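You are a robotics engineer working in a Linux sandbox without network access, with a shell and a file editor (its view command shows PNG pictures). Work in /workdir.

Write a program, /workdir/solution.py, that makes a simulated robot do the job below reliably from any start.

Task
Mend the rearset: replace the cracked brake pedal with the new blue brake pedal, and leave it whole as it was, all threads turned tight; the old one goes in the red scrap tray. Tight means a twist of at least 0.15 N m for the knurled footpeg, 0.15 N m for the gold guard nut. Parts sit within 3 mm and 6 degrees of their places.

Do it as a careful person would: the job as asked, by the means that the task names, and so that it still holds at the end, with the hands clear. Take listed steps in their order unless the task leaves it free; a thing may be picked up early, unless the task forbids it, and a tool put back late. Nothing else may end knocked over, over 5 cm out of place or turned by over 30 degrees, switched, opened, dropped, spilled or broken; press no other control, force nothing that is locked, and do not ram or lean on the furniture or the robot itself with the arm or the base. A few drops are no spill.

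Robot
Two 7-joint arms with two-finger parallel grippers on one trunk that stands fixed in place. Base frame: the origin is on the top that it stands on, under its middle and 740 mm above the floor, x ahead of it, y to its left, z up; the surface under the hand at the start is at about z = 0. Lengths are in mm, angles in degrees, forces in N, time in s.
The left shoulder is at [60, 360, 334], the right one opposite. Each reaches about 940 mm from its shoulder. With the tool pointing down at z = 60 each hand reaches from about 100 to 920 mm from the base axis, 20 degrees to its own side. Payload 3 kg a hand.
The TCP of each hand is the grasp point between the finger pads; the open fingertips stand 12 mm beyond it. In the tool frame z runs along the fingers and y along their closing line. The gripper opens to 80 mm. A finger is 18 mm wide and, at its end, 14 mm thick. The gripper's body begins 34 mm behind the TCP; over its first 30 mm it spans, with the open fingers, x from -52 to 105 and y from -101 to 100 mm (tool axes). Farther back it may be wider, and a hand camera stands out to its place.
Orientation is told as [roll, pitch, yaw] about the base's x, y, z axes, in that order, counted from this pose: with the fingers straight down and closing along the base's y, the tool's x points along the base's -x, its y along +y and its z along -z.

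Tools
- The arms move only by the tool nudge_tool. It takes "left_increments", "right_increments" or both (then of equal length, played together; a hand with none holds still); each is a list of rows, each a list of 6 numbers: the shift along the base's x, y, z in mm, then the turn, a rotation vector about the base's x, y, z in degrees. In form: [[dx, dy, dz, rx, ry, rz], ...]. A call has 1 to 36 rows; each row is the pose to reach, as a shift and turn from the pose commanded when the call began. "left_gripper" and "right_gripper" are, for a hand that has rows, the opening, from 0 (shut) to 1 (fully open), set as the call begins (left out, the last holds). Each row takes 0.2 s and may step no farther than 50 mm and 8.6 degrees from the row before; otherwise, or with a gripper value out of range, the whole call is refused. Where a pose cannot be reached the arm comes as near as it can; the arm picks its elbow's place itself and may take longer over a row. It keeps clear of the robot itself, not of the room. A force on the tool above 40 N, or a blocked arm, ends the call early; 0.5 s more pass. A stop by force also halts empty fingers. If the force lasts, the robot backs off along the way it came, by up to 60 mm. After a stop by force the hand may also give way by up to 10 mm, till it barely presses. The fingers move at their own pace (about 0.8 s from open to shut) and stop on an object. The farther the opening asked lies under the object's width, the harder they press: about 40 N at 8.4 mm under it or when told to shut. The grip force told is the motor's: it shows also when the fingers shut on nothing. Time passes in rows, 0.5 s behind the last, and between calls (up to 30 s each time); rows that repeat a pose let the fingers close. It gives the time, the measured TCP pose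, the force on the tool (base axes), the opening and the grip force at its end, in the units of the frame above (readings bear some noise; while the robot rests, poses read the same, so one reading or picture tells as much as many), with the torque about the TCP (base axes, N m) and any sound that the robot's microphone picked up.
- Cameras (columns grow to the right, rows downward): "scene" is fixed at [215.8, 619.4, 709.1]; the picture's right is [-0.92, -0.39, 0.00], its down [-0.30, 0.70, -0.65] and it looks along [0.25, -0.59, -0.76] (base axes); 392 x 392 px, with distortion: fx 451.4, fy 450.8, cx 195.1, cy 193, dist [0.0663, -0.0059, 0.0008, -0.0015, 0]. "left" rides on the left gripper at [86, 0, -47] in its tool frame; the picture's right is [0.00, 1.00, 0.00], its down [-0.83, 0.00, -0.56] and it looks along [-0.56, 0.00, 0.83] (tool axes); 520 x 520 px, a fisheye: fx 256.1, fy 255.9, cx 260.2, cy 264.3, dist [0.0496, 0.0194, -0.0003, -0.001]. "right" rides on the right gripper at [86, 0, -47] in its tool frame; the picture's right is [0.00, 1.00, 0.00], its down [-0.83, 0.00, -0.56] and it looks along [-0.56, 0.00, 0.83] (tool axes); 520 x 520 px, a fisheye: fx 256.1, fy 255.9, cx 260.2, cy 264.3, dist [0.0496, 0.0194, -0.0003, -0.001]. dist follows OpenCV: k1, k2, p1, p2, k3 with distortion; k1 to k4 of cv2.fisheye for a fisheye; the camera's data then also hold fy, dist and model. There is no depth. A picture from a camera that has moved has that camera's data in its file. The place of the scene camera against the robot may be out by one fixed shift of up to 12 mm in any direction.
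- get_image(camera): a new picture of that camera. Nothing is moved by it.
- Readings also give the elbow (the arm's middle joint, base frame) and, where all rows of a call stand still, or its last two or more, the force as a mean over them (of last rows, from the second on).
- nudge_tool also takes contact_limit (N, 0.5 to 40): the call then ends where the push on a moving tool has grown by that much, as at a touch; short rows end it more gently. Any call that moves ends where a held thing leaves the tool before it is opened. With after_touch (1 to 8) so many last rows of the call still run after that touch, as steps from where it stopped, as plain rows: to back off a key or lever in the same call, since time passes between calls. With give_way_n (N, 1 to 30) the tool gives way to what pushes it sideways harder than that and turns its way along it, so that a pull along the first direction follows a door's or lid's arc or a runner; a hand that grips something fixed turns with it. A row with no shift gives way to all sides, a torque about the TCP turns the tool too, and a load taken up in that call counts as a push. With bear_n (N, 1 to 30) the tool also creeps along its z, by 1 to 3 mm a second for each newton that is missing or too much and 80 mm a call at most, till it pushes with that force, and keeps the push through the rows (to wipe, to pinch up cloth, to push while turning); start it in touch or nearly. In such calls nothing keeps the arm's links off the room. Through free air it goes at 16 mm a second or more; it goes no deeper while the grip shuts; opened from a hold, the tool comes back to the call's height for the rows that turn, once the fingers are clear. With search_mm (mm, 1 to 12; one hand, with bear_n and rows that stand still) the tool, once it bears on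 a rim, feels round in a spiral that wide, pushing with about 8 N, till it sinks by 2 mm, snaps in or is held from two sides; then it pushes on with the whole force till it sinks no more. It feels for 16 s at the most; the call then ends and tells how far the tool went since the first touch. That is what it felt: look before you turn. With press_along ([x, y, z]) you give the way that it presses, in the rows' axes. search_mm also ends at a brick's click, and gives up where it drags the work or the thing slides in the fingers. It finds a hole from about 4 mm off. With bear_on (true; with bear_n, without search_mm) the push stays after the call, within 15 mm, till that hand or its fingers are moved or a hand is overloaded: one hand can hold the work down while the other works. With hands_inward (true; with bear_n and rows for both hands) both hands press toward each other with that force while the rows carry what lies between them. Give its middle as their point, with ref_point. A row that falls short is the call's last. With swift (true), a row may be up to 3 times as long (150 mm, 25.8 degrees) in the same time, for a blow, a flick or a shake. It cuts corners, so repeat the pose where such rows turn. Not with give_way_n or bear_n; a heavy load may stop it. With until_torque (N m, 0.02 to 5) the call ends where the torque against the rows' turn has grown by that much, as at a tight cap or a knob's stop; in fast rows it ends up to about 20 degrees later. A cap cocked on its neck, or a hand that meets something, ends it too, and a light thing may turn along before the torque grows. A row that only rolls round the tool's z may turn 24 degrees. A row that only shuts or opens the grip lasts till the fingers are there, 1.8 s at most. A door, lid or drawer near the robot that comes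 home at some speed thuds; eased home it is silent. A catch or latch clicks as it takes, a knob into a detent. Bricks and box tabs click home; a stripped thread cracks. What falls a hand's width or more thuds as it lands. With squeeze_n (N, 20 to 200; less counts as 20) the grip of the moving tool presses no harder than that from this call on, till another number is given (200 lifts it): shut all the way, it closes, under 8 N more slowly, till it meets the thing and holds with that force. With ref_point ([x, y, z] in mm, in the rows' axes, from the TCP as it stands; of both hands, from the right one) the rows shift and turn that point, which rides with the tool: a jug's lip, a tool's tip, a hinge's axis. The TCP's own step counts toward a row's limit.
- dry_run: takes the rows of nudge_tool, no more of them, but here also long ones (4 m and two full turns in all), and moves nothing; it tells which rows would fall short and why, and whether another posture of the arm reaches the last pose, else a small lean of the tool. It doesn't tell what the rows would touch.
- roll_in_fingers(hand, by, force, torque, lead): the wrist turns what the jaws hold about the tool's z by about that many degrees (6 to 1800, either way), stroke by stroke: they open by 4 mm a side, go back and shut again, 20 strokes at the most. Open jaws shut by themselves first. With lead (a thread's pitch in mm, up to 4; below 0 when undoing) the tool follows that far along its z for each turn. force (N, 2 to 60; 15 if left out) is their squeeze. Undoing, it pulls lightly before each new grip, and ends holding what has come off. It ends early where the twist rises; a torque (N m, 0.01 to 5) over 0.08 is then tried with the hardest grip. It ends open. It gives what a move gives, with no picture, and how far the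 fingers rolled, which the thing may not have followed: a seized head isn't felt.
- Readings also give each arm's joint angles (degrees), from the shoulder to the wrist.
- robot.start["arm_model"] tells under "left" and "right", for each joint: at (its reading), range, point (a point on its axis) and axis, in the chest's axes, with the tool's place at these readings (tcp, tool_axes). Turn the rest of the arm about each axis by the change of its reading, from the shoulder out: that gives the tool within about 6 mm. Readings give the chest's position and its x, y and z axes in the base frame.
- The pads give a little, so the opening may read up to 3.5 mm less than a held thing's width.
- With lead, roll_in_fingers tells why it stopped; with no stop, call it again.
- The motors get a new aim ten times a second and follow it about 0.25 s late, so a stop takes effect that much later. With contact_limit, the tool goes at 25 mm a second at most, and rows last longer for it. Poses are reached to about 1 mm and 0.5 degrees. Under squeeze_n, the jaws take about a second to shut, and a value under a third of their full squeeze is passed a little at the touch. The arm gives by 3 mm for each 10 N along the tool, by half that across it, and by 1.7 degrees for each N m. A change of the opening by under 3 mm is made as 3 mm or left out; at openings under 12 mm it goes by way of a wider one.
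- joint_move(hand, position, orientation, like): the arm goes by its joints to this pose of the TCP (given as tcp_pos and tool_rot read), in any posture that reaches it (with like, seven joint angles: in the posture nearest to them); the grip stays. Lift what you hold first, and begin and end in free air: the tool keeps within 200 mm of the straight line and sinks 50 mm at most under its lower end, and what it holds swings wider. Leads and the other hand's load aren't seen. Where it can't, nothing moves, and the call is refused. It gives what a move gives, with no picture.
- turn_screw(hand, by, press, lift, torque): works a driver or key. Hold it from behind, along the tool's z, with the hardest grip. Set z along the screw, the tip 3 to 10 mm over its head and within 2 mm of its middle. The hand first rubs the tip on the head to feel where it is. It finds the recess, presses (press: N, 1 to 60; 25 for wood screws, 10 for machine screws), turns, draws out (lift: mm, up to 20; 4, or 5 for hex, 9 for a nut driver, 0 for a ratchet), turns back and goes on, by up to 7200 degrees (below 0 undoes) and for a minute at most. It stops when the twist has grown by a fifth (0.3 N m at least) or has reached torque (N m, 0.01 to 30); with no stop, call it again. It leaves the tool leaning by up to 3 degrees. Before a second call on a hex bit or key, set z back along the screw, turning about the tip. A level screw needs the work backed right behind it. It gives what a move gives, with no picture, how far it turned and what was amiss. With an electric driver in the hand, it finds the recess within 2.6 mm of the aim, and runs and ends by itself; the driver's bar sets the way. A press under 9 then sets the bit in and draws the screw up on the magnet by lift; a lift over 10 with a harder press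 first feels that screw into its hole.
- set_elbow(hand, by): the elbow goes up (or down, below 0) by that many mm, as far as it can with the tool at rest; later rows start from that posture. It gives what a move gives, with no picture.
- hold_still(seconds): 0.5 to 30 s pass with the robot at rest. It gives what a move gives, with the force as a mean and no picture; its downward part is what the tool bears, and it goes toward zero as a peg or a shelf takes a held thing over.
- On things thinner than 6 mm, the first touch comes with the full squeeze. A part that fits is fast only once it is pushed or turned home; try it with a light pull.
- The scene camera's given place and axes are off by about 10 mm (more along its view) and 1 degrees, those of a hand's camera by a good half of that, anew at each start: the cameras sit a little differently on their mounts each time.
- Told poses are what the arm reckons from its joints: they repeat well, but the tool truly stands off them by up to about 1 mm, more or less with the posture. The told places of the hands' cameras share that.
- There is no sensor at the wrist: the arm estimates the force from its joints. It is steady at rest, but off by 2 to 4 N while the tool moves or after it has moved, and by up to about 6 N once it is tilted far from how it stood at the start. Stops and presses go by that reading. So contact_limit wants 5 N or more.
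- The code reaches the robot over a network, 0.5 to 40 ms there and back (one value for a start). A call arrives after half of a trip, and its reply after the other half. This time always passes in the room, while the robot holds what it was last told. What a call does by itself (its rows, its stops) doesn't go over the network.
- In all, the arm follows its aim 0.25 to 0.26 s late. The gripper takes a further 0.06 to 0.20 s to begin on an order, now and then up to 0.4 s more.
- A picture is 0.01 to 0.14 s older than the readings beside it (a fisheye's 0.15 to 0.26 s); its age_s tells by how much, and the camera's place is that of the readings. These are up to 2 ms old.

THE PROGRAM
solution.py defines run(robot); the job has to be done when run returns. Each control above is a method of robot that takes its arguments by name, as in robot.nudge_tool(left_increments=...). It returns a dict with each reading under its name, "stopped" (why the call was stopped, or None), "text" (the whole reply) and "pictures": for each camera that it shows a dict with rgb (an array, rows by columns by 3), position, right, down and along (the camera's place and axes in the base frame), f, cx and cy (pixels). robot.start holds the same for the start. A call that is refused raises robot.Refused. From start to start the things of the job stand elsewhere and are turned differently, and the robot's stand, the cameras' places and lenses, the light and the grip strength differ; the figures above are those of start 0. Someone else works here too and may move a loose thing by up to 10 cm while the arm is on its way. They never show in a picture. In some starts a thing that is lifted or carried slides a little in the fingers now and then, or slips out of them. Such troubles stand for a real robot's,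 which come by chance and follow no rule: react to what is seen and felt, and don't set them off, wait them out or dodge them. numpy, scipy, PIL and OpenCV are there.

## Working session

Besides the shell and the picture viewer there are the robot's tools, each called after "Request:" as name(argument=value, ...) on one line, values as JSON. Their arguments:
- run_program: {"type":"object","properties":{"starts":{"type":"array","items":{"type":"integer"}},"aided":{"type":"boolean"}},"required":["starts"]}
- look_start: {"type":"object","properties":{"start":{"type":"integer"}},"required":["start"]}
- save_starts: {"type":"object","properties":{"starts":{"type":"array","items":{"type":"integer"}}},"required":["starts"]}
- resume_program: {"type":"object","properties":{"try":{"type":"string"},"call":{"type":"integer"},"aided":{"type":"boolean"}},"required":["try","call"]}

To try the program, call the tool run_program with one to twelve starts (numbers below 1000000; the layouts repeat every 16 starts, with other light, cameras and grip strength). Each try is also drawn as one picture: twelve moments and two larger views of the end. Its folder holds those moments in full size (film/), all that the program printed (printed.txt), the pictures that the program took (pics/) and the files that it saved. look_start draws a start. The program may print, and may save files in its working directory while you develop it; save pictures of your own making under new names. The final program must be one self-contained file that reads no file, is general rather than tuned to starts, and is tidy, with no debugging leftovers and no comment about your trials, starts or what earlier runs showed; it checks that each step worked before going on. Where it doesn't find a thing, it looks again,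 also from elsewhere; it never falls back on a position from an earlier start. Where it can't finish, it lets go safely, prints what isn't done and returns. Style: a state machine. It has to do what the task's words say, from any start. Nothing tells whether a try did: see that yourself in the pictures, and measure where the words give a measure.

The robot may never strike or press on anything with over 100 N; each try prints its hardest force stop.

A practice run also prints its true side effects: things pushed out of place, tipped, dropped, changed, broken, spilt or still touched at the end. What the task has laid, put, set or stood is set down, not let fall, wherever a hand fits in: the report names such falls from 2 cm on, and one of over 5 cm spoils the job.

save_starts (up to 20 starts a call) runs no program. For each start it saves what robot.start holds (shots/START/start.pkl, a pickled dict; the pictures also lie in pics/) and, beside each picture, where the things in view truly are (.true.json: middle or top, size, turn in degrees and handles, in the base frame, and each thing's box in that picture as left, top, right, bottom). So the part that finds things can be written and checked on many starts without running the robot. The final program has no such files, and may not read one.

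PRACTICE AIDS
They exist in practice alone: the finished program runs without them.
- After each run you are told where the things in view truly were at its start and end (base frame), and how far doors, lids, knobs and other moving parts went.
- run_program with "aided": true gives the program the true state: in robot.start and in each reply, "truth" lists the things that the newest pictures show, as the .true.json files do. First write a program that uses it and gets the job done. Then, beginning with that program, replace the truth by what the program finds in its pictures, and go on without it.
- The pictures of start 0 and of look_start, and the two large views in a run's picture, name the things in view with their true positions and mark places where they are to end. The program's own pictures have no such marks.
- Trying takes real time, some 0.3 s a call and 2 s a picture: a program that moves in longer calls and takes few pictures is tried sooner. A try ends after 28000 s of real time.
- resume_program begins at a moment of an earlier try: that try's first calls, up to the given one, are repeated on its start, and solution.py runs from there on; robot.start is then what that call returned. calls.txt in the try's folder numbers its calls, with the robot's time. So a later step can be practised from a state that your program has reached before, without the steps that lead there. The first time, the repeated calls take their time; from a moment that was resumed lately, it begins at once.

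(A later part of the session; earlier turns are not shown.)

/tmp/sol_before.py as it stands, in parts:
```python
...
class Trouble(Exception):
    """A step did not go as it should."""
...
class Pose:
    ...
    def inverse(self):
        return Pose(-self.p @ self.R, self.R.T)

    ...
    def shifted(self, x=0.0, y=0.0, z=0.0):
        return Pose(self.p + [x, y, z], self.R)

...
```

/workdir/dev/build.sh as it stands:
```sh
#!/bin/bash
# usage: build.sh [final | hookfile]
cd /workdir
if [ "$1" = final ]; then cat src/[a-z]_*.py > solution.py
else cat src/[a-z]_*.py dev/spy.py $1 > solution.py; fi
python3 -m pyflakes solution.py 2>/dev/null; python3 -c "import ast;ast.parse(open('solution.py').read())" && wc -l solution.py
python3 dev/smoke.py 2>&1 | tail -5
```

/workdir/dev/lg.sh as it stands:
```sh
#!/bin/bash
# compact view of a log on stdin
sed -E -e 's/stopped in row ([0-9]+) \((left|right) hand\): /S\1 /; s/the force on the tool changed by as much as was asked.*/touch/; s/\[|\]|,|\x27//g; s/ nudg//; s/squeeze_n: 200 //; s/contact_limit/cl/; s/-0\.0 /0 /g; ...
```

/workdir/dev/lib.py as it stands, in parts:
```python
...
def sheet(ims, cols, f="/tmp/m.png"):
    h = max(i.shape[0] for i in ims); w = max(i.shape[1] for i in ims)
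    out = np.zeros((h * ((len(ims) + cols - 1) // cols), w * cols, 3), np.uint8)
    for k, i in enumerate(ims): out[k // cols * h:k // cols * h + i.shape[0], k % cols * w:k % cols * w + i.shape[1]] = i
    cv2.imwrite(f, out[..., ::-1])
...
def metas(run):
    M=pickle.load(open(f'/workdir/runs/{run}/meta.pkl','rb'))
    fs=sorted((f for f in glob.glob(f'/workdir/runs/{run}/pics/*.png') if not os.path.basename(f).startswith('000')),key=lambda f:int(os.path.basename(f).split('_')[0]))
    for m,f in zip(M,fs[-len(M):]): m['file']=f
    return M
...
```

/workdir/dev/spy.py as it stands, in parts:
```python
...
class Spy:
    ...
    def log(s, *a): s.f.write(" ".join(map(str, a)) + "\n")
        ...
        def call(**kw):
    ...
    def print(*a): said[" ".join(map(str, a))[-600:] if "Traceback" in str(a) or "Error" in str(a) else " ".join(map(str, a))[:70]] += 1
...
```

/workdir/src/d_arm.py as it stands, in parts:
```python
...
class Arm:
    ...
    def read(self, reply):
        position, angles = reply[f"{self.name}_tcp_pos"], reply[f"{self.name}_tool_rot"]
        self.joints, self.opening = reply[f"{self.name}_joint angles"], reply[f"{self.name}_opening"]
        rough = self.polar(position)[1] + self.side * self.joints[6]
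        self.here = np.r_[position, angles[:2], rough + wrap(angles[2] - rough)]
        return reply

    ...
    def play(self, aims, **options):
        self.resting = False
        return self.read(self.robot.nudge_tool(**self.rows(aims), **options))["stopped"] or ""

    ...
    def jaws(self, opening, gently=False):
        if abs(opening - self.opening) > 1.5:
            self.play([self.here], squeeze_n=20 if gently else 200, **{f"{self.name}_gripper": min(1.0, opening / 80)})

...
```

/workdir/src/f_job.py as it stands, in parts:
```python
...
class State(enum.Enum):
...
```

Request:
resume_program(try="050_start113", call=413, aided=true)

```text
start 113: the program ran to its end; ended at 890 s after 71 calls; force stops 0; side effects: rs pedal is still touched; picture: runs/055_start113/film.png
truly, at the start (base frame, mm): blue brake pedal middle [152.0, -222.0, 23.0], turned 4.0 degrees; heel guard middle [262.0, 86.0, 64.0], turned -98.0 degrees; knurled footpeg middle [228.0, 39.0, 87.0], turned -98.0 degrees; gold guard nut middle [284.0, 106.0, 66.0], turned -98.0 degrees; gold guard nut middle [283.0, 56.0, 66.0], turned -98.0 degrees; cracked brake pedal middle [219.0, 1.0, 53.0], turned -98.0 degrees; red scrap tray top [320.0, 269.0, 4.0], turned -98.0 degrees; rearset leaflet middle [584.0, 71.0, 133.0], turned -96.0 degrees; red scrap tray middle [320.0, 269.0, 15.0], turned -98.0 degrees; awning degreaser can middle [685.0, 461.0, 107.0], turned -98.0 degrees; steel drip pan middle [511.0, 485.0, 10.0], turned -98.0 degrees
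truly, at the end (base frame, mm): blue brake pedal middle [315.0, -240.0, 54.0], turned 135.0 degrees; heel guard middle [462.0, -297.0, 10.0], turned -150.0 degrees; knurled footpeg middle [381.0, -130.0, 40.0], turned -44.0 degrees; gold guard nut middle [381.0, 51.0, 8.0], turned -67.0 degrees; gold guard nut middle [380.0, 111.0, 8.0], turned -52.0 degrees; cracked brake pedal middle [318.0, 248.0, 20.0], turned 172.0 degrees; red scrap tray top [320.0, 268.0, 4.0], turned -98.0 degrees; steel drip pan middle [381.0, -466.0, 10.0], turned -98.0 degrees; awning copper paste tin middle [435.0, -479.0, 34.0], turned -98.0 degrees; awning silicone spray can middle [555.0, -490.0, 107.0], turned -98.0 degrees; rearset leaflet middle [584.0, 71.0, 133.0], turned -96.0 degrees
grasp: right arm can't reach its aim | dev stop
```

```bash
cd /workdir && cat > dev/h_drop.py <<'EOF'
LIMIT = 2600
def SETUP(job, spy):
    import random, collections
    rnd = random.Random(int(spy.start["pictures"]["scene"]["rgb"].sum()))
    peg, n1, n2, g, old, new = job.parts
    job.errands = [(peg, "table"), (n1, "table"), (n2, "table"), (g, "table"), (old, "tray"), (new, "jig"), (g, "jig"), (n2, "jig"), (peg, "jig")]
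    plan = collections.Counter({(peg, "table"): 1, (n1, "table"): 1, (g, "table"): 1, (old, "tray"): 1, (new, "jig"): 2, (g, "jig"): 2, (n2, "jig"): 1, (peg, "jig"): 1})
    job.ATTEMPTS = 10000; last = [0, None]
    for arm in job.arms:
        def freely(aims, arm=arm, plain=arm.play_freely):
            key = job.errands and job.errands[0]
            if spy.state == "carry" and plan[key] and not job.aside and job.grip.stance.tilt < 1 and abs(job.grip.hand.tilt) < 5 and (np.linalg.norm(aims[-1][:2] - arm.here[:2]) > 40 or rnd.random() < 0.25):
                plan[key] -= 1; k = rnd.randint(1, len(aims))
                if key[1] == "jig": k = max(k, rnd.randint(1, len(aims)))
                plain(aims[:k])
                arm.play(aims[k - 1:k + 1], **{arm.name + "_gripper": min(1, (job.grip.width + 20) / 80)}); arm.jaws(0)
                spy.log("DROP", job.part.name, "call", spy.n, arm.here.round(), "jig", job.jig.inverse()(arm.here[:3]).round())
                last[:] = job.attempts, job.part; job.failures.clear(); job.shifted.clear()
                raise Trouble("-")
            plain(aims)
        arm.play_freely = freely
    carry, planning = job.carry, job.plan
    def carry2():
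        if job.errands[0][1] == "jig" and not plan[job.errands[0]] and job.part.pitch and not job.aside: job.errands[0] = (job.part, "table")
        return carry()
    def plan2():
        if last[1] and job.attempts > last[0] + 20 and job.part is last[1]:
            spy.log("FAILED", job.part.name); print("FAILED", job.part.name)
            job.errands = [e for e in job.errands if e[0] is not last[1]]; last[1] = None
        return planning()
    job.carry, job.plan, job.inspect = carry2, plan2, lambda: State.DONE
EOF
dev/build.sh dev/h_drop.py; cat dev/story.py
```

```text
1659 solution.py
smoke ok
import sys,re,math
for run in sys.argv[1:]:
    print('\n==',run,end=''); st=None; on=False; lastT=None; n=0; prev=None
    for i,l in enumerate(open('/workdir/runs/%s/log.txt'%run)):
        out=None
        if l.startswith('DROP'): print('\n%d'%i,re.sub(r'\s+',' ',l.split('[')[0][5:]+'z'+l.split('[')[1].split()[2]),end=' '); on=True
        elif re.match(r'[A-Z]+ .*t=',l): st=l.split()[0]; out='SHOVE' if st=='SHOVE' else None
        elif l.startswith('FAILED'): out='FAILED'
        elif l.startswith('TROUBLE') and l[8]!='-': out='<'+l[8:].strip().replace('the ','')[:22]+'>'
        elif l.startswith('   =') and on:
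            v=[eval(x) for x in re.findall(r'\[.*?\]',l)]; w=l.split(' pose')[0].split()
            if st=='SEARCH': out='%s(%s)'%(w[-1][:3],','.join('%.0f'%x for x in v[0]))
            if st=='PLAN': out=w[1][0].upper()+w[-2][:2]+('a' if 'aside' in l else '')
            if st=='CARRY': out='>'+l.split()[-3][:2]
        if out and on and out!=prev: print(out,end=' '); prev=out
```

Request:
run_program(starts=[128,129,132,134,136,137,139,141], aided=true)

```text
start 128: the program ran to its end; ended at 1542 s after 948 calls; force stops 1, the hardest at 55 N; side effects: none; picture: runs/056_start128/film.png
truly, at the start (base frame, mm): blue brake pedal middle [283.0, -316.0, 23.0], turned -67.0 degrees; heel guard middle [277.0, -8.0, 64.0], turned -100.0 degrees; knurled footpeg middle [241.0, -54.0, 87.0], turned -100.0 degrees; gold guard nut middle [299.0, 11.0, 66.0], turned -100.0 degrees; gold guard nut middle [296.0, -39.0, 66.0], turned -100.0 degrees; cracked brake pedal middle [230.0, -91.0, 53.0], turned -100.0 degrees; red scrap tray top [342.0, 172.0, 4.0], turned -100.0 degrees; rearset leaflet middle [573.0, -127.0, 133.0], turned -107.0 degrees; awning degreaser can middle [714.0, 349.0, 107.0], turned -100.0 degrees; red scrap tray middle [342.0, 172.0, 15.0], turned -100.0 degrees; steel drip pan middle [542.0, 380.0, 10.0], turned -100.0 degrees; awning silicone spray can middle [545.0, -596.0, 107.0], turned -100.0 degrees; awning copper paste tin middle [426.0, -580.0, 34.0], turned -100.0 degrees; steel drip pan middle [373.0, -565.0, 10.0], turned -100.0 degrees
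truly, at the end (base frame, mm): blue brake pedal middle [230.0, -91.0, 52.0], turned -100.0 degrees; heel guard middle [284.0, 49.0, 34.0], turned -92.0 degrees; knurled footpeg middle [340.0, -250.0, 40.0], turned -107.0 degrees; gold guard nut middle [472.0, 25.0, 10.0], turned -36.0 degrees; gold guard nut middle [420.0, -30.0, 8.0], turned 137.0 degrees; cracked brake pedal middle [336.0, 193.0, 20.0], turned 8.0 degrees; red scrap tray top [342.0, 172.0, 4.0], turned -100.0 degrees; rearset leaflet middle [573.0, -127.0, 133.0], turned -107.0 degrees; steel drip pan middle [373.0, -565.0, 10.0], turned -100.0 degrees; awning copper paste tin middle [426.0, -580.0, 34.0], turned -100.0 degrees; awning silicone spray can middle [545.0, -596.0, 107.0], turned -100.0 degrees
search: heel guard is not to be seen x2 | shove: no hand can get at heel guard x7 | FAILED heel guard | carry: left arm can't reach its aim | carry: left arm stopped in row 2 (left hand): force on too

start 129: the program ran to its end; ended at 1346 s after 771 calls; force stops 0; side effects: none; picture: runs/056_start129/film.png
truly, at the start (base frame, mm): blue brake pedal middle [152.0, -222.0, 23.0], turned 4.0 degrees; heel guard middle [262.0, 86.0, 64.0], turned -98.0 degrees; knurled footpeg middle [228.0, 39.0, 87.0], turned -98.0 degrees; gold guard nut middle [284.0, 106.0, 66.0], turned -98.0 degrees; gold guard nut middle [283.0, 56.0, 66.0], turned -98.0 degrees; cracked brake pedal middle [219.0, 1.0, 53.0], turned -98.0 degrees; red scrap tray top [320.0, 269.0, 4.0], turned -98.0 degrees; awning degreaser can middle [685.0, 461.0, 107.0], turned -98.0 degrees; steel drip pan middle [511.0, 485.0, 10.0], turned -98.0 degrees; rearset leaflet middle [584.0, 71.0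, 133.0], turned -96.0 degrees; red scrap tray middle [320.0, 269.0, 15.0], turned -98.0 degrees; awning silicone spray can middle [555.0, -490.0, 107.0], turned -98.0 degrees
truly, at the end (base frame, mm): blue brake pedal middle [219.0, 1.0, 52.0], turned -98.0 degrees; heel guard middle [262.0, 86.0, 64.0], turned -98.0 degrees; knurled footpeg middle [360.0, -149.0, 40.0], turned -31.0 degrees; gold guard nut middle [441.0, -350.0, 8.0], turned -10.0 degrees; gold guard nut middle [379.0, 50.0, 8.0], turned -51.0 degrees; cracked brake pedal middle [319.0, 254.0, 27.0], turned 173.0 degrees; red scrap tray top [320.0, 269.0, 4.0], turned -98.0 degrees; rearset leaflet middle [584.0, 71.0, 133.0], turned -96.0 degrees; steel drip pan middle [381.0, -466.0, 10.0], turned -98.0 degrees; awning copper paste tin middle [435.0, -479.0, 34.0], turned -98.0 degrees; awning silicone spray can middle [555.0, -490.0, 107.0], turned -98.0 degrees; red scrap tray middle [320.0, 269.0, 15.0], turned -98.0 degrees
grasp: jaws shut to 46.7 mm on heel guard

start 132: the program ran to its end; ended at 1192 s after 653 calls; force stops 0; side effects: none; picture: runs/056_start132/film.png
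truly, at the start (base frame, mm): blue brake pedal middle [417.0, -222.0, 23.0], turned -100.0 degrees; heel guard middle [270.0, -49.0, 64.0], turned -81.0 degrees; knurled footpeg middle [252.0, -103.0, 87.0], turned -81.0 degrees; gold guard nut middle [285.0, -23.0, 66.0], turned -81.0 degrees; gold guard nut middle [299.0, -71.0, 66.0], turned -81.0 degrees; cracked brake pedal middle [254.0, -142.0, 53.0], turned -81.0 degrees; red scrap tray top [271.0, 143.0, 4.0], turned -81.0 degrees; awning degreaser can middle [562.0, 435.0, 107.0], turned -81.0 degrees; rearset leaflet middle [613.0, -118.0, 133.0], turned -78.0 degrees; awning silicone spray can middle [720.0, -512.0, 107.0], turned -81.0 degrees; awning copper paste tin middle [603.0, -536.0, 34.0], turned -81.0 degrees; steel drip pan middle [548.0, -541.0, 10.0], turned -81.0 degrees
truly, at the end (base frame, mm): blue brake pedal middle [253.0, -143.0, 52.0], turned -81.0 degrees; heel guard middle [270.0, -48.0, 64.0], turned -81.0 degrees; knurled footpeg middle [474.0, 278.0, 13.0], turned 118.0 degrees; gold guard nut middle [421.0, 51.0, 8.0], turned -37.0 degrees; gold guard nut middle [420.0, -330.0, 8.0], turned -120.0 degrees; cracked brake pedal middle [276.0, 148.0, 19.0], turned -169.0 degrees; red scrap tray top [271.0, 143.0, 4.0], turned -81.0 degrees; red scrap tray middle [271.0, 143.0, 15.0], turned -81.0 degrees; steel drip pan middle [390.0, 406.0, 10.0], turned -81.0 degrees; rearset leaflet middle [613.0, -118.0, 133.0], turned -78.0 degrees; awning copper paste tin middle [603.0, -536.0, 34.0], turned -81.0 degrees; awning silicone spray can middle [720.0, -512.0, 107.0], turned -81.0 degrees; steel drip pan middle [548.0, -541.0, 10.0], turned -81.0 degrees
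ine 1502, in shove
    push = min(self.pushes(self.part), key=first, default=None)
  File "solution.py", line 1164, in pushes
    start = np.r_[(middle + way * (ahead[np.abs(across) < 15].min() - 20))[:2], part.lowest(part.pose) + 20]
                                   ~~~~~~~~~~~~~~~~~~~~~~~~~~~~~~^^
    return umr_minimum(a, axis, None, out, keepdims, initial, where)
ValueError: zero-size array to reduction operation minimum which has no identity

start 134: the program ran to its end; ended at 2605 s after 1643 calls; force stops 0; side effects: rs worn was dropped, not set down; picture: runs/056_start134/film.png
truly, at the start (base frame, mm): blue brake pedal middle [306.0, -228.0, 23.0], turned -139.0 degrees; heel guard middle [255.0, 32.0, 64.0], turned -82.0 degrees; knurled footpeg middle [235.0, -22.0, 87.0], turned -82.0 degrees; gold guard nut middle [270.0, 57.0, 66.0], turned -82.0 degrees; gold guard nut middle [283.0, 9.0, 66.0], turned -82.0 degrees; cracked brake pedal middle [236.0, -61.0, 53.0], turned -82.0 degrees; red scrap tray top [260.0, 224.0, 4.0], turned -82.0 degrees; rearset leaflet middle [580.0, -72.0, 133.0], turned -84.0 degrees; awning degreaser can middle [557.0, 509.0, 107.0], turned -82.0 degrees; awning silicone spray can middle [695.0, -441.0, 107.0], turned -82.0 degrees; red scrap tray middle [260.0, 224.0, 15.0], turned -82.0 degrees; awning copper paste tin middle [576.0, -463.0, 34.0], turned -82.0 degrees; steel drip pan middle [384.0, 484.0, 10.0], turned -82.0 degrees; steel drip pan middle [521.0, -466.0, 10.0], turned -82.0 degrees
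truly, at the end (base frame, mm): blue brake pedal middle [306.0, -228.0, 23.0], turned -139.0 degrees; heel guard middle [259.0, 117.0, 8.0], turned 65.0 degrees; knurled footpeg middle [403.0, -85.0, 40.0], turned 20.0 degrees; gold guard nut middle [360.0, 89.0, 8.0], turned -22.0 degrees; gold guard nut middle [421.0, 110.0, 8.0], turned 158.0 degrees; cracked brake pedal middle [123.0, 96.0, 16.0], turned -152.0 degrees; red scrap tray top [260.0, 227.0, 4.0], turned -82.0 degrees; red scrap tray middle [260.0, 227.0, 15.0], turned -82.0 degrees; rearset leaflet middle [580.0, -72.0, 133.0], turned -84.0 degrees; awning copper paste tin middle [576.0, -463.0, 34.0], turned -82.0 degrees
shove: no hand can get at heel guard x24 | grasp: jaws shut to 78.1 mm on heel guard | FAILED heel guard | grasp: jaws shut to 0.0 mm on heel guard x2 | dev stop

start 136: the program ran to its end; ended at 1162 s after 688 calls; force stops 0; side effects: none; picture: runs/056_start136/film.png
truly, at the start (base frame, mm): blue brake pedal middle [402.0, -292.0, 23.0], turned 145.0 degrees; heel guard middle [279.0, -35.0, 64.0], turned -85.0 degrees; knurled footpeg middle [256.0, -89.0, 87.0], turned -85.0 degrees; gold guard nut middle [295.0, -11.0, 66.0], turned -85.0 degrees; gold guard nut middle [305.0, -60.0, 66.0], turned -85.0 degrees; cracked brake pedal middle [255.0, -127.0, 53.0], turned -85.0 degrees; red scrap tray top [293.0, 156.0, 4.0], turned -85.0 degrees; awning silicone spray can middle [694.0, -530.0, 107.0], turned -85.0 degrees; awning copper paste tin middle [575.0, -546.0, 34.0], turned -85.0 degrees; rearset leaflet middle [615.0, -43.0, 133.0], turned -84.0 degrees; steel drip pan middle [520.0, -546.0, 10.0], turned -85.0 degrees;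 awning degreaser can middle [604.0, 426.0, 107.0], turned -85.0 degrees
truly, at the end (base frame, mm): blue brake pedal middle [255.0, -128.0, 52.0], turned -84.0 degrees; heel guard middle [279.0, -35.0, 64.0], turned -85.0 degrees; knurled footpeg middle [380.0, -270.0, 40.0], turned -180.0 degrees; gold guard nut middle [367.0, -12.0, 8.0], turned -144.0 degrees; gold guard nut middle [460.0, 29.0, 8.0], turned -23.0 degrees; cracked brake pedal middle [283.0, 139.0, 27.0], turned -173.0 degrees; red scrap tray top [275.0, 152.0, 4.0], turned -82.0 degrees; rearset leaflet middle [615.0, -43.0, 133.0], turned -84.0 degrees; steel drip pan middle [520.0, -546.0, 10.0], turned -85.0 degrees; awning copper paste tin middle [575.0, -546.0, 34.0], turned -85.0 degrees; awning silicone spray can middle [694.0, -530.0, 107.0], turned -85.0 degrees
mount: blue pedal doesn't go over its stud

start 137: the program ran to its end; ended at 718 s after 415 calls; force stops 0; side effects: none; picture: runs/056_start137/film.png
truly, at the start (base frame, mm): blue brake pedal middle [258.0, -330.0, 23.0], turned 71.0 degrees; heel guard middle [214.0, -89.0, 64.0], turned -102.0 degrees; knurled footpeg middle [176.0, -133.0, 87.0], turned -102.0 degrees; gold guard nut middle [237.0, -70.0, 66.0], turned -102.0 degrees; gold guard nut middle [232.0, -120.0, 66.0], turned -102.0 degrees; cracked brake pedal middle [164.0, -170.0, 53.0], turned -102.0 degrees; red scrap tray top [285.0, 90.0, 4.0], turned -102.0 degrees; rearset leaflet middle [503.0, -306.0, 133.0], turned -98.0 degrees; awning silicone spray can middle [463.0, -684.0, 107.0], turned -102.0 degrees; awning copper paste tin middle [345.0, -664.0, 34.0], turned -102.0 degrees; awning degreaser can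 middle [662.0, 255.0, 107.0], turned -102.0 degrees; steel drip pan middle [292.0, -648.0, 10.0], turned -102.0 degrees; red scrap tray middle [285.0, 90.0, 15.0], turned -102.0 degrees
truly, at the end (base frame, mm): blue brake pedal middle [258.0, -330.0, 23.0], turned 71.0 degrees; heel guard middle [214.0, -89.0, 64.0], turned -102.0 degrees; knurled footpeg middle [45.0, -136.0, 13.0], turned -65.0 degrees; gold guard nut middle [237.0, -70.0, 66.0], turned -102.0 degrees; gold guard nut middle [232.0, -120.0, 66.0], turned -102.0 degrees; cracked brake pedal middle [164.0, -170.0, 52.0], turned -102.0 degrees; red scrap tray top [285.0, 90.0, 4.0], turned -102.0 degrees; steel drip pan middle [491.0, 291.0, 10.0], turned -102.0 degrees; red scrap tray middle [285.0, 90.0, 15.0], turned -102.0 degrees; awning degreaser can middle [662.0, 255.0, 107.0], turned -102.0 degrees
shove: no hand can get at footpeg | search: footpeg is not to be seen | grasp: jaws shut to 0.0 mm on footpeg x2 | ine 1502, in shove
    push = min(self.pushes(self.part), key=first, default=None)
  File "solution.py", line 1164, in pushes
    start = np.r_[(middle + way * (ahead[np.abs(across) < 15].min() - 20))[:2], part.lowest(part.pose) + 20]
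                                   ~~~~~~~~~~~~~~~~~~~~~~~~~~~~~~^^
    return umr_minimum(a, axis, None, out, keepdims, initial, where)
ValueError: zero-size array to reduction operation minimum which has no identity

start 139: the program ran to its end; ended at 243 s after 146 calls; force stops 0; side effects: none; picture: runs/056_start139/film.png
truly, at the start (base frame, mm): blue brake pedal middle [358.0, -211.0, 23.0], turned -67.0 degrees; heel guard middle [252.0, 19.0, 64.0], turned -91.0 degrees; knurled footpeg middle [223.0, -31.0, 87.0], turned -91.0 degrees; gold guard nut middle [271.0, 42.0, 66.0], turned -91.0 degrees; gold guard nut middle [276.0, -9.0, 66.0], turned -91.0 degrees; cracked brake pedal middle [218.0, -70.0, 53.0], turned -91.0 degrees; red scrap tray top [289.0, 207.0, 4.0], turned -91.0 degrees; awning silicone spray can middle [607.0, -520.0, 107.0], turned -91.0 degrees; awning degreaser can middle [629.0, 440.0, 107.0], turned -91.0 degrees; awning copper paste tin middle [487.0, -522.0, 34.0], turned -91.0 degrees; steel drip pan middle [432.0, -516.0, 10.0], turned -91.0 degrees; rearset leaflet middle [558.0, 3.0, 133.0], turned -89.0 degrees; steel drip pan middle [454.0, 444.0, 10.0], turned -91.0 degrees
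truly, at the end (base frame, mm): blue brake pedal middle [358.0, -211.0, 23.0], turned -67.0 degrees; heel guard middle [252.0, 19.0, 64.0], turned -91.0 degrees; knurled footpeg middle [447.0, -33.0, 12.0], turned 175.0 degrees; gold guard nut middle [271.0, 42.0, 66.0], turned -91.0 degrees; gold guard nut middle [276.0, -9.0, 66.0], turned -91.0 degrees; cracked brake pedal middle [218.0, -70.0, 53.0], turned -91.0 degrees; red scrap tray top [289.0, 207.0, 4.0], turned -91.0 degrees; rearset leaflet middle [558.0, 3.0, 133.0], turned -89.0 degrees; red scrap tray middle [289.0, 207.0, 15.0], turned -91.0 degrees; awning silicone spray can middle [607.0, -520.0, 107.0], turned -91.0 degrees; awning copper paste tin middle [487.0, -522.0, 34.0], turned -91.0 degrees; steel drip pan middle [432.0, -516.0, 10.0], turned -91.0 degrees
ine 1502, in shove
    push = min(self.pushes(self.part), key=first, default=None)
  File "solution.py", line 1164, in pushes
    start = np.r_[(middle + way * (ahead[np.abs(across) < 15].min() - 20))[:2], part.lowest(part.pose) + 20]
                                   ~~~~~~~~~~~~~~~~~~~~~~~~~~~~~~^^
    return umr_minimum(a, axis, None, out, keepdims, initial, where)
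ValueError: zero-size array to reduction operation minimum which has no identity

start 141: the program ran to its end; ended at 2602 s after 1244 calls; force stops 1, the hardest at 54 N; side effects: none; picture: runs/056_start141/film.png
truly, at the start (base frame, mm): blue brake pedal middle [286.0, -322.0, 23.0], turned 112.0 degrees; heel guard middle [213.0, -19.0, 64.0], turned -101.0 degrees; knurled footpeg middle [176.0, -64.0, 87.0], turned -101.0 degrees; gold guard nut middle [235.0, 0.0, 66.0], turned -101.0 degrees; gold guard nut middle [232.0, -51.0, 66.0], turned -101.0 degrees; cracked brake pedal middle [165.0, -101.0, 53.0], turned -101.0 degrees; red scrap tray top [280.0, 160.0, 4.0], turned -101.0 degrees; awning silicone spray can middle [474.0, -610.0, 107.0], turned -101.0 degrees; rearset leaflet middle [532.0, -141.0, 133.0], turned -103.0 degrees; awning degreaser can middle [654.0, 333.0, 107.0], turned -101.0 degrees; awning copper paste tin middle [355.0, -592.0, 34.0], turned -101.0 degrees; red scrap tray middle [280.0, 160.0, 15.0], turned -101.0 degrees; steel drip pan middle [482.0, 366.0, 10.0], turned -101.0 degrees; steel drip pan middle [302.0, -577.0, 10.0], turned -101.0 degrees
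truly, at the end (base frame, mm): blue brake pedal middle [286.0, -322.0, 23.0], turned 112.0 degrees; heel guard middle [359.0, -45.0, 5.0], turned 142.0 degrees; knurled footpeg middle [440.0, 250.0, 40.0], turned 111.0 degrees; gold guard nut middle [465.0, 85.0, 8.0], turned -112.0 degrees; gold guard nut middle [340.0, -210.0, 8.0], turned -53.0 degrees; cracked brake pedal middle [165.0, -101.0, 53.0], turned -100.0 degrees; red scrap tray top [280.0, 161.0, 4.0], turned -101.0 degrees; rearset leaflet middle [532.0, -142.0, 133.0], turned -103.0 degrees; red scrap tray middle [280.0, 161.0, 15.0], turned -101.0 degrees; awning silicone spray can middle [474.0, -610.0, 107.0], turned -101.0 degrees; awning copper paste tin middle [355.0, -592.0, 34.0], turned -101.0 degrees; steel drip pan middle [302.0, -577.0, 10.0], turned -101.0 degrees
carry: left arm stopped in row 2 (left hand): force on too | carry: left arm stopped in row 3 (left hand): held thing left  | lift: footpeg is stuck x2 | shove: no hand can get at footpeg | shove: no hand can get at guard nut 1 x9 | FAILED guard nut 1 | grasp: jaws shut to 0.0 mm on heel guard | shove: no hand can get at heel guard | dev stop
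```

```bash
cd /workdir && python3 dev/story.py 056_start{128,129,132,134,136,137,139,141} | cut -c1-900
```

```text
== 056_start128
112 footpeg call 109 z141. Lfo ast(392,50,12,36,90,0) Lfoa >ta ast(386,-283,12,-144,90,0) Lfo >ta L1 
296 guard nut 1 call 230 z98. ast(473,-28,11,140,90,0) L1a SHOVE tab(471,24,0,0,0,-27) L2 >ta Lgu 
475 heel guard call 353 z102. <heel guard is not to b> Rgu <heel guard is not to b> Lgu ast(106,273,71,-162,17,-92) Rgua SHOVE <no hand can get at hee> ast(115,266,84,178,12,-83) Rgua SHOVE <no hand can get at hee> ast(114,267,83,179,13,-83) Rgua SHOVE <no hand can get at hee> ast(113,270,81,-177,13,-85) Rgua SHOVE <no hand can get at hee> ast(115,272,79,174,17,-78) Rgua SHOVE <no hand can get at hee> ast(116,273,75,169,27,-88) Rgua SHOVE <no hand can get at hee> ast(120,256,93,159,20,-74) Rgua SHOVE <no hand can get at hee> ast(116,271,77,170,16,-79) FAILED Rpe 
861 cracked pedal call 714 z137. ast(201,8,32,-178,-22,-54) Lpe >tr Lpe 
947 blue pedal call 764 z87. tab(273,-279,0,0,0,-70) Lpe 
988 blue pedal call 787 z87. ast(253,-94,30,8,12,-97) Lpea <left arm can't reach i> >ta Lpe >ji L2 
1118 guard nut 2 call 854 z105. tab(441,-25,0,0,0,-4) L2 >ta Lfo 
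1225 footpeg call 918 z139. <left arm stopped in ro> >ta Lfo >ta Lfo 
== 056_start129
115 footpeg call 112 z131. Rfo ast(315,-40,8,-0,3,39) Rfo >ta R1 
246 guard nut 1 call 198 z98. ast(347,37,14,-180,0,-107) R1a >ta ast(480,-330,14,-180,0,-176) R1 >ta ast(477,-290,7,-34,47,-43) R1 >ta tab(440,-350,0,0,0,97) R2 >ta Rgu 
541 heel guard call 362 z101. tab(398,125,0,0,0,-103) Rpe 
586 cracked pedal call 389 z96. ast(348,242,4,3,-1,179) Rpe >tr Lpea >ta Lpe 
714 blue pedal call 463 z87. tab(247,-212,0,0,0,161) Lpe 
756 blue pedal call 487 z96. tab(248,-214,0,0,0,162) Lpe >ji Lgua >ta Rgu 
886 heel guard call 563 z110. tab(399,-291,0,0,0,-61) Rgu 
927 heel guard call 586 z111. ast(189,81,21,-168,3,-142) Rgua <jaws shut to 46.7 mm o> Rgua ast(128,82,3,5,-4,-67) Rgua >ta tab(360,-290,0,0,0,-61) Lgua >ta Rgu >ji R2 
1128 guard nut 2 call 698 z105. tab(360,53,0,0,0,36) R2 >ta Rfo 
1218 footpeg call 742 z140. tab(349,-76,0,0,0,59) Rfo >ta Rfo 
== 056_start132
111 footpeg call 108 z141. >ta ast(446,211,12,35,90,0) Lfoa >ta ast(512,297,12,125,90,0) Lfo >ta L1 
311 guard nut 1 call 235 z108. tab(419,10,0,0,0,-12) L2 >ta Lgu 
450 heel guard call 322 z101. ast(305,10,10,-6,-9,-47) Lgu L1 >ta Lgua >ta Lpe 
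577 cracked pedal call 384 z97. ast(278,-58,63,-92,25,-108) Rpe >tr Lpe 
671 blue pedal call 442 z96. jig(251,-104,32,2,4,-81) Lgua >ta Rgu 
758 heel guard call 493 z112. tab(435,171,0,0,0,-0) Rgu 
800 heel guard call 517 z112. tab(436,171,0,0,0,0) Rgu >ji L2 
883 guard nut 2 call 563 z105. ast(299,-71,84,-178,-0,-167) L2 >ta tab(423,-323,0,0,0,-3) R2 >ta Lfo 
1034 footpeg call 639 z139. ast(439,259,12,-28,90,0) Lfoa SHOVE 
== 056_start134
111 footpeg call 108 z130. Lfo tab(403,-86,0,0,0,53) R1 
210 guard nut 1 call 181 z98. tab(360,89,0,0,0,-7) R2 >ta Rgu 
349 heel guard call 268 z108. ast(219,118,27,-177,-18,80) Rgua SHOVE ast(226,113,23,-178,-19,81) Rgua SHOVE <no hand can get at hee> ast(226,113,23,-178,-19,81) Rgua SHOVE <no hand can get at hee> ast(226,113,24,-178,-19,81) Rgua SHOVE <no hand can get at hee> ast(226,113,23,-178,-19,81) Rgua SHOVE <no hand can get at hee> ast(149,344,88,72,29,124) Rgua SHOVE <no hand can get at hee> ast(227,112,23,-177,-20,81) Lgua SHOVE <no hand can get at hee> ast(261,87,10,17,-8,18) Rgua <jaws shut to 78.1 mm o> Rgua ast(228,111,23,-177,-18,79) Rgua SHOVE <no hand can get at hee> ast(228,111,23,-177,-18,79) FAILED Rpe 
719 cracked pedal call 590 z136. ast(157,97,20,116,-7,-147) Rpe Rgua SHOVE ast(232,115,20,-174,0,65) Rgua SHOVE <no hand can get at hee> ast(232,115,20,-174,1,65) Rgua SHOVE <no hand can get at hee> ast(232,115,20,-174,1,65) Rgua SHOVE <no hand can get at hee> ast(232,115,20,-174,0,65) Rgua SHOVE <no hand can get at hee> ast(231,115,20,-174,-0,65) Lgua SHOVE <no hand can get at hee> ast(159,336,89,79,-26,134) Rgua SHOVE <no hand can get at hee> ast(232,115,20,-175,3,66) Lgua SHOVE <no hand can get at hee> ast(232,115,20,-174,-0,65) Rgua SHOVE <no hand can get at hee> ast(112,252,77,168,-4,-78) Rgua SHOVE <no hand can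 get at hee> ast(112,272,67,179,8,-89) Rgua SHOVE <no hand can get at hee> ast(116,272,78,178,6,-77) Rgua SHOVE <no hand can get at hee> ast(120,263,95,153,27,-73) Rgua SHOVE <no hand can get at hee> ast(116,274,86,174,30,-75) Rgua SHOVE <no hand can get at hee> ast(121,264,9
== 056_start136
111 footpeg call 108 z131. Lfo ast(341,-135,31,-1,2,19) Lfo >ta L1 
240 guard nut 1 call 192 z97. tab(368,-11,0,0,0,12) L2 >ta Lgu 
378 heel guard call 278 z101. tab(435,162,0,0,0,-14) Lpe 
434 cracked pedal call 316 z96. ast(336,124,4,-0,-0,-166) Rpe >tr Rpe 
520 blue pedal call 366 z96. tab(428,-320,0,0,0,144) Rpe 
561 blue pedal call 389 z96. ast(256,-88,38,-0,14,-74) Lpea >ta Lpe >ji <blue pedal doesn't go > >ta Lpe >ji Lgua >ta Lgu 
791 heel guard call 520 z111. tab(463,231,0,0,0,-13) Lgu 
836 heel guard call 547 z112. tab(464,231,0,0,0,-12) Lgu >ji L2 
919 guard nut 2 call 593 z105. tab(458,31,0,0,0,-15) L2 >ta Lfo 
1016 footpeg call 644 z140. ast(311,-116,29,2,3,-17) Lfo >ta Lfo >ta Lfo 
== 056_start137
118 footpeg call 115 z141. Lfo ast(712,-122,4,21,4,21) Lfoa SHOVE <no hand can get at foo> <footpeg is not to be s> Lfoa ast(271,283,62,22,-54,-137) Rfoa <jaws shut to 0.0 mm on> Rfoa ast(264,306,56,25,29,15) Rfo <jaws shut to 0.0 mm on> Rfo ast(355,328,89,-72,-57,70) Rfoa SHOVE 
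== 056_start139
112 footpeg call 109 z141. Lfo ast(451,7,12,96,90,0) Lfoa SHOVE 
== 056_start141
114 footpeg call 111 z142. <left arm stopped in ro> Lfoa ast(177,-55,53,6,-3,12) Lfo <footpeg is stuck> ast(178,-57,53,5,1,-33) Lfo <footpeg is stuck> ast(94,-332,62,-17,35,-30) Lfoa SHOVE <no hand can get at foo> jig(178,-63,53,-0,-2,27) Lfo >ta L1 
467 guard nut 1 call 394 z137. ast(464,85,14,-180,0,-158) L1a SHOVE <no hand can get at gua> ast(464,86,14,-180,0,-142) L1a SHOVE <no hand can get at gua> ast(463,86,14,-180,0,-146) R1a SHOVE <no hand can get at gua> ast(465,86,14,-180,0,-127) L1a SHOVE <no hand can get at gua> ast(464,86,14,-180,0,-157) R1a SHOVE <no hand can get at gua> ast(465,86,14,-180,0,-132) L1a SHOVE <no hand can get at gua> ast(464,86,14,-180,0,-157) R1a SHOVE <no hand can get at gua> ast(465,86,14,-180,0,-148) L1a SHOVE <no hand can get at gua> ast(464,86,14,-180,0,-155) R1a SHOVE <no hand can get at gua> tab(465,85,0,0,0,-67) FAILED L2 >ta Lgu 
1290 heel guard call 1141 z143. ast(383,32,6,1,-15,-143) Lgu Lfo >ta Lgua <jaws shut to 0.0 mm on> Lgua ast(380,-20,20,-166,-0,134) Lgua SHOVE ast(370,-46,20,-166,0,142) Lgua SHOVE ast(354,-69,20,-166,-0,142) Lgua SHOVE <no hand can get at hee> ast(354,-69,20,-166,0,142) 
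```

```bash
cd /workdir && sed -n '1221,1236p' runs/056_start128/log.txt | dev/lg.sh 210; echo; sed -n '110,128p' runs/056_start141/log.txt | dev/lg.sh 210; cat > dev/pick.py <<'EOF'
"""pick.py run:call[:count] ...: montage of the pictures from these calls on"""
exec(open('/workdir/dev/lib.py').read())
ims=[]
for a in sys.argv[1:]:
    run,n,*k=a.split(':'); M=[m for m in metas(run) if m['n']>=int(n)][:int(k[0]) if k else 1]
    ims+=[cv2.resize(cv2.imread(m['file'])[:440,20:500,::-1],None,fx=.8,fy=.8,interpolation=cv2.INTER_AREA) for m in M]; print(run,[m['n'] for m in M])
sheet(ims,4)
EOF
python3 dev/pick.py 056_start128:353:2 056_start134:300:2 056_start141:400:2 056_start141:1225:2 056_start139:130:2 056_start132:640:2
```

```text
CARRY footpeg t=1495
 915 1496 L 3x0 0 70.9 0 0 0 -> 401.8 -189.3 138.8 0 0.2 -15.4 F -0.4 -0.1 -2 op 22.7 j 19 40 44 103 -35 51 64 
 916 1498 L 7x-161.2 135.6 -0.1 0.1 -0.3 14 -> 240.2 -53.9 138.6 0.1 -0.2 -1.4 F -0.7 -0.7 1.9 op 22.7 j 4 10 61 146 -17 30 78 
 917 1499 L 1x0.4 0.2 0.1 0 0.1 0 {gripper: 0.54} -> 240.4 -53.9 138.6 0.1 -0.3 -1.4 F -0.7 -0.6 2.7 op 42.7 j 4 10 61 146 -17 30 78 
 918 1500 L 1x0 0 0 0 0 0 {gripper: 0} -> 240.4 -53.9 138.9 0 -0.2 -1.5 F -0.9 -0.2 3.6 op 23.2 j 4 9 61 146 -17 30 77 
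DROP footpeg call 918 240. -54. 139. 0. -0. -1. jig 0. -0. 139.
TROUBLE -
 T footpeg 241 -54 93 -52 tilt 0 53 133 inhand 0.4 -0.1 -45.9 -50.5
RECOVER footpeg t=1500
 919 1501 L 1x0 0 0 0 0 0 {gripper: 0} -> 240.4 -53.9 138.9 0 -0.2 -1.5 F -0.9 0.3 4.1 op 23.4 j 4 9 61 146 -17 30 77 
 T footpeg 241 -54 93 -52 tilt 0 53 133 inhand 0.4 -0.1 -45.9 -50.5
CARRY footpeg t=1501
 920 1502 L 7x119.6 -196.1 0 0.1 0.1 -13.9 -> 240.6 -54 139 0.3 0 -1.7 F -0.4 2.9 4.4 op 23.4 j 4 10 61 146 -17 30 77 S2 the force on the tool passed its limit at 55 N (the readings are from after the stop); th
TROUBLE the left arm S2 the force on the tool passed its limit at 55 N (the readings are from after the stop)
 T footpeg 241 -54 93 -51 tilt 0 53 133 inhand 0.4 -0.2 -46. -49.3
RECOVER footpeg t=1502

 T footpeg 176 -63 114 3 tilt 1 74 154 inhand 0.4 -0.5 -16.9 12.7
CARRY footpeg t=205
 109 206 L 2x0 0 10.4 0 0 0 -> 175.5 -62.4 141.6 0 -0.3 -9.6 F 0.8 0.3 -3.2 op 22.6 j 66 2 9 149 -1 28 66 
 110 208 L 1x0.1 0 -0.3 0 0 -0.1 {gripper: 0.54} -> 175.5 -62.4 141.7 0 -0.3 -9.6 F 0.9 0.4 -2.2 op 42.5 j 66 2 9 149 -1 28 66 
 111 209 L 1x0 0 0 0 0 0 {gripper: 0} -> 175.4 -63.6 142 -0.2 -0.3 -9.7 F -0.2 -2.1 -1.8 op 23.2 j 66 2 9 149 -1 28 66 
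DROP footpeg call 111 175. -64. 142. -0. -0. -10. jig 1. -0. 142.
TROUBLE -
 T footpeg 176 -64 93 8 tilt 0 53 133 inhand 0.4 -0.1 -49. 17.7
RECOVER footpeg t=209
 112 209 L 1x0 0 0 0 0 0 {gripper: 0} -> 175.4 -63.6 142 -0.2 -0.3 -9.7 F -0.2 -2 -1.7 op 23.2 j 66 2 9 149 -1 28 66 
 T footpeg 176 -64 93 8 tilt 0 53 133 inhand 0.4 -0.1 -49. 17.7
CARRY footpeg t=209
 113 210 L 8x204.6 -86.4 0 0.3 0.3 -5.3 -> 182.5 -65.3 140.3 1.2 0.6 -10.3 F 0.5 2.1 -0.5 op 23.2 j 65 3 9 148 -1 30 64 S2 the force on the tool passed its limit at 54 N (the readings are from after the stop); 
TROUBLE the left arm S2 the force on the tool passed its limit at 54 N (the readings are from after the stop)
 T footpeg 176 -64 93 5 tilt 0 53 133 inhand -6.1 -0.9 -47.4 15.3
RECOVER footpeg t=210
 114 211 L 1x0 0 0 0 0 0 {gripper: 0} -> 182.5 -65.3 140.3 1.1 0.6 -10.3 F 0.6 1.5 -0.9 op 23.2 j 65 3 9 148 -1 30 64 
 T footpeg 176 -64 93 5 tilt 0 53 133 inhand -6.1 -0.8 -47.4 15.3
CARRY footpeg t=211
056_start128 [362, 365]
056_start134 [301, 305]
056_start141 [405, 408]
056_start141 [1226, 1232]
056_start139 [131, 136]
056_start132 [650, 653]
```

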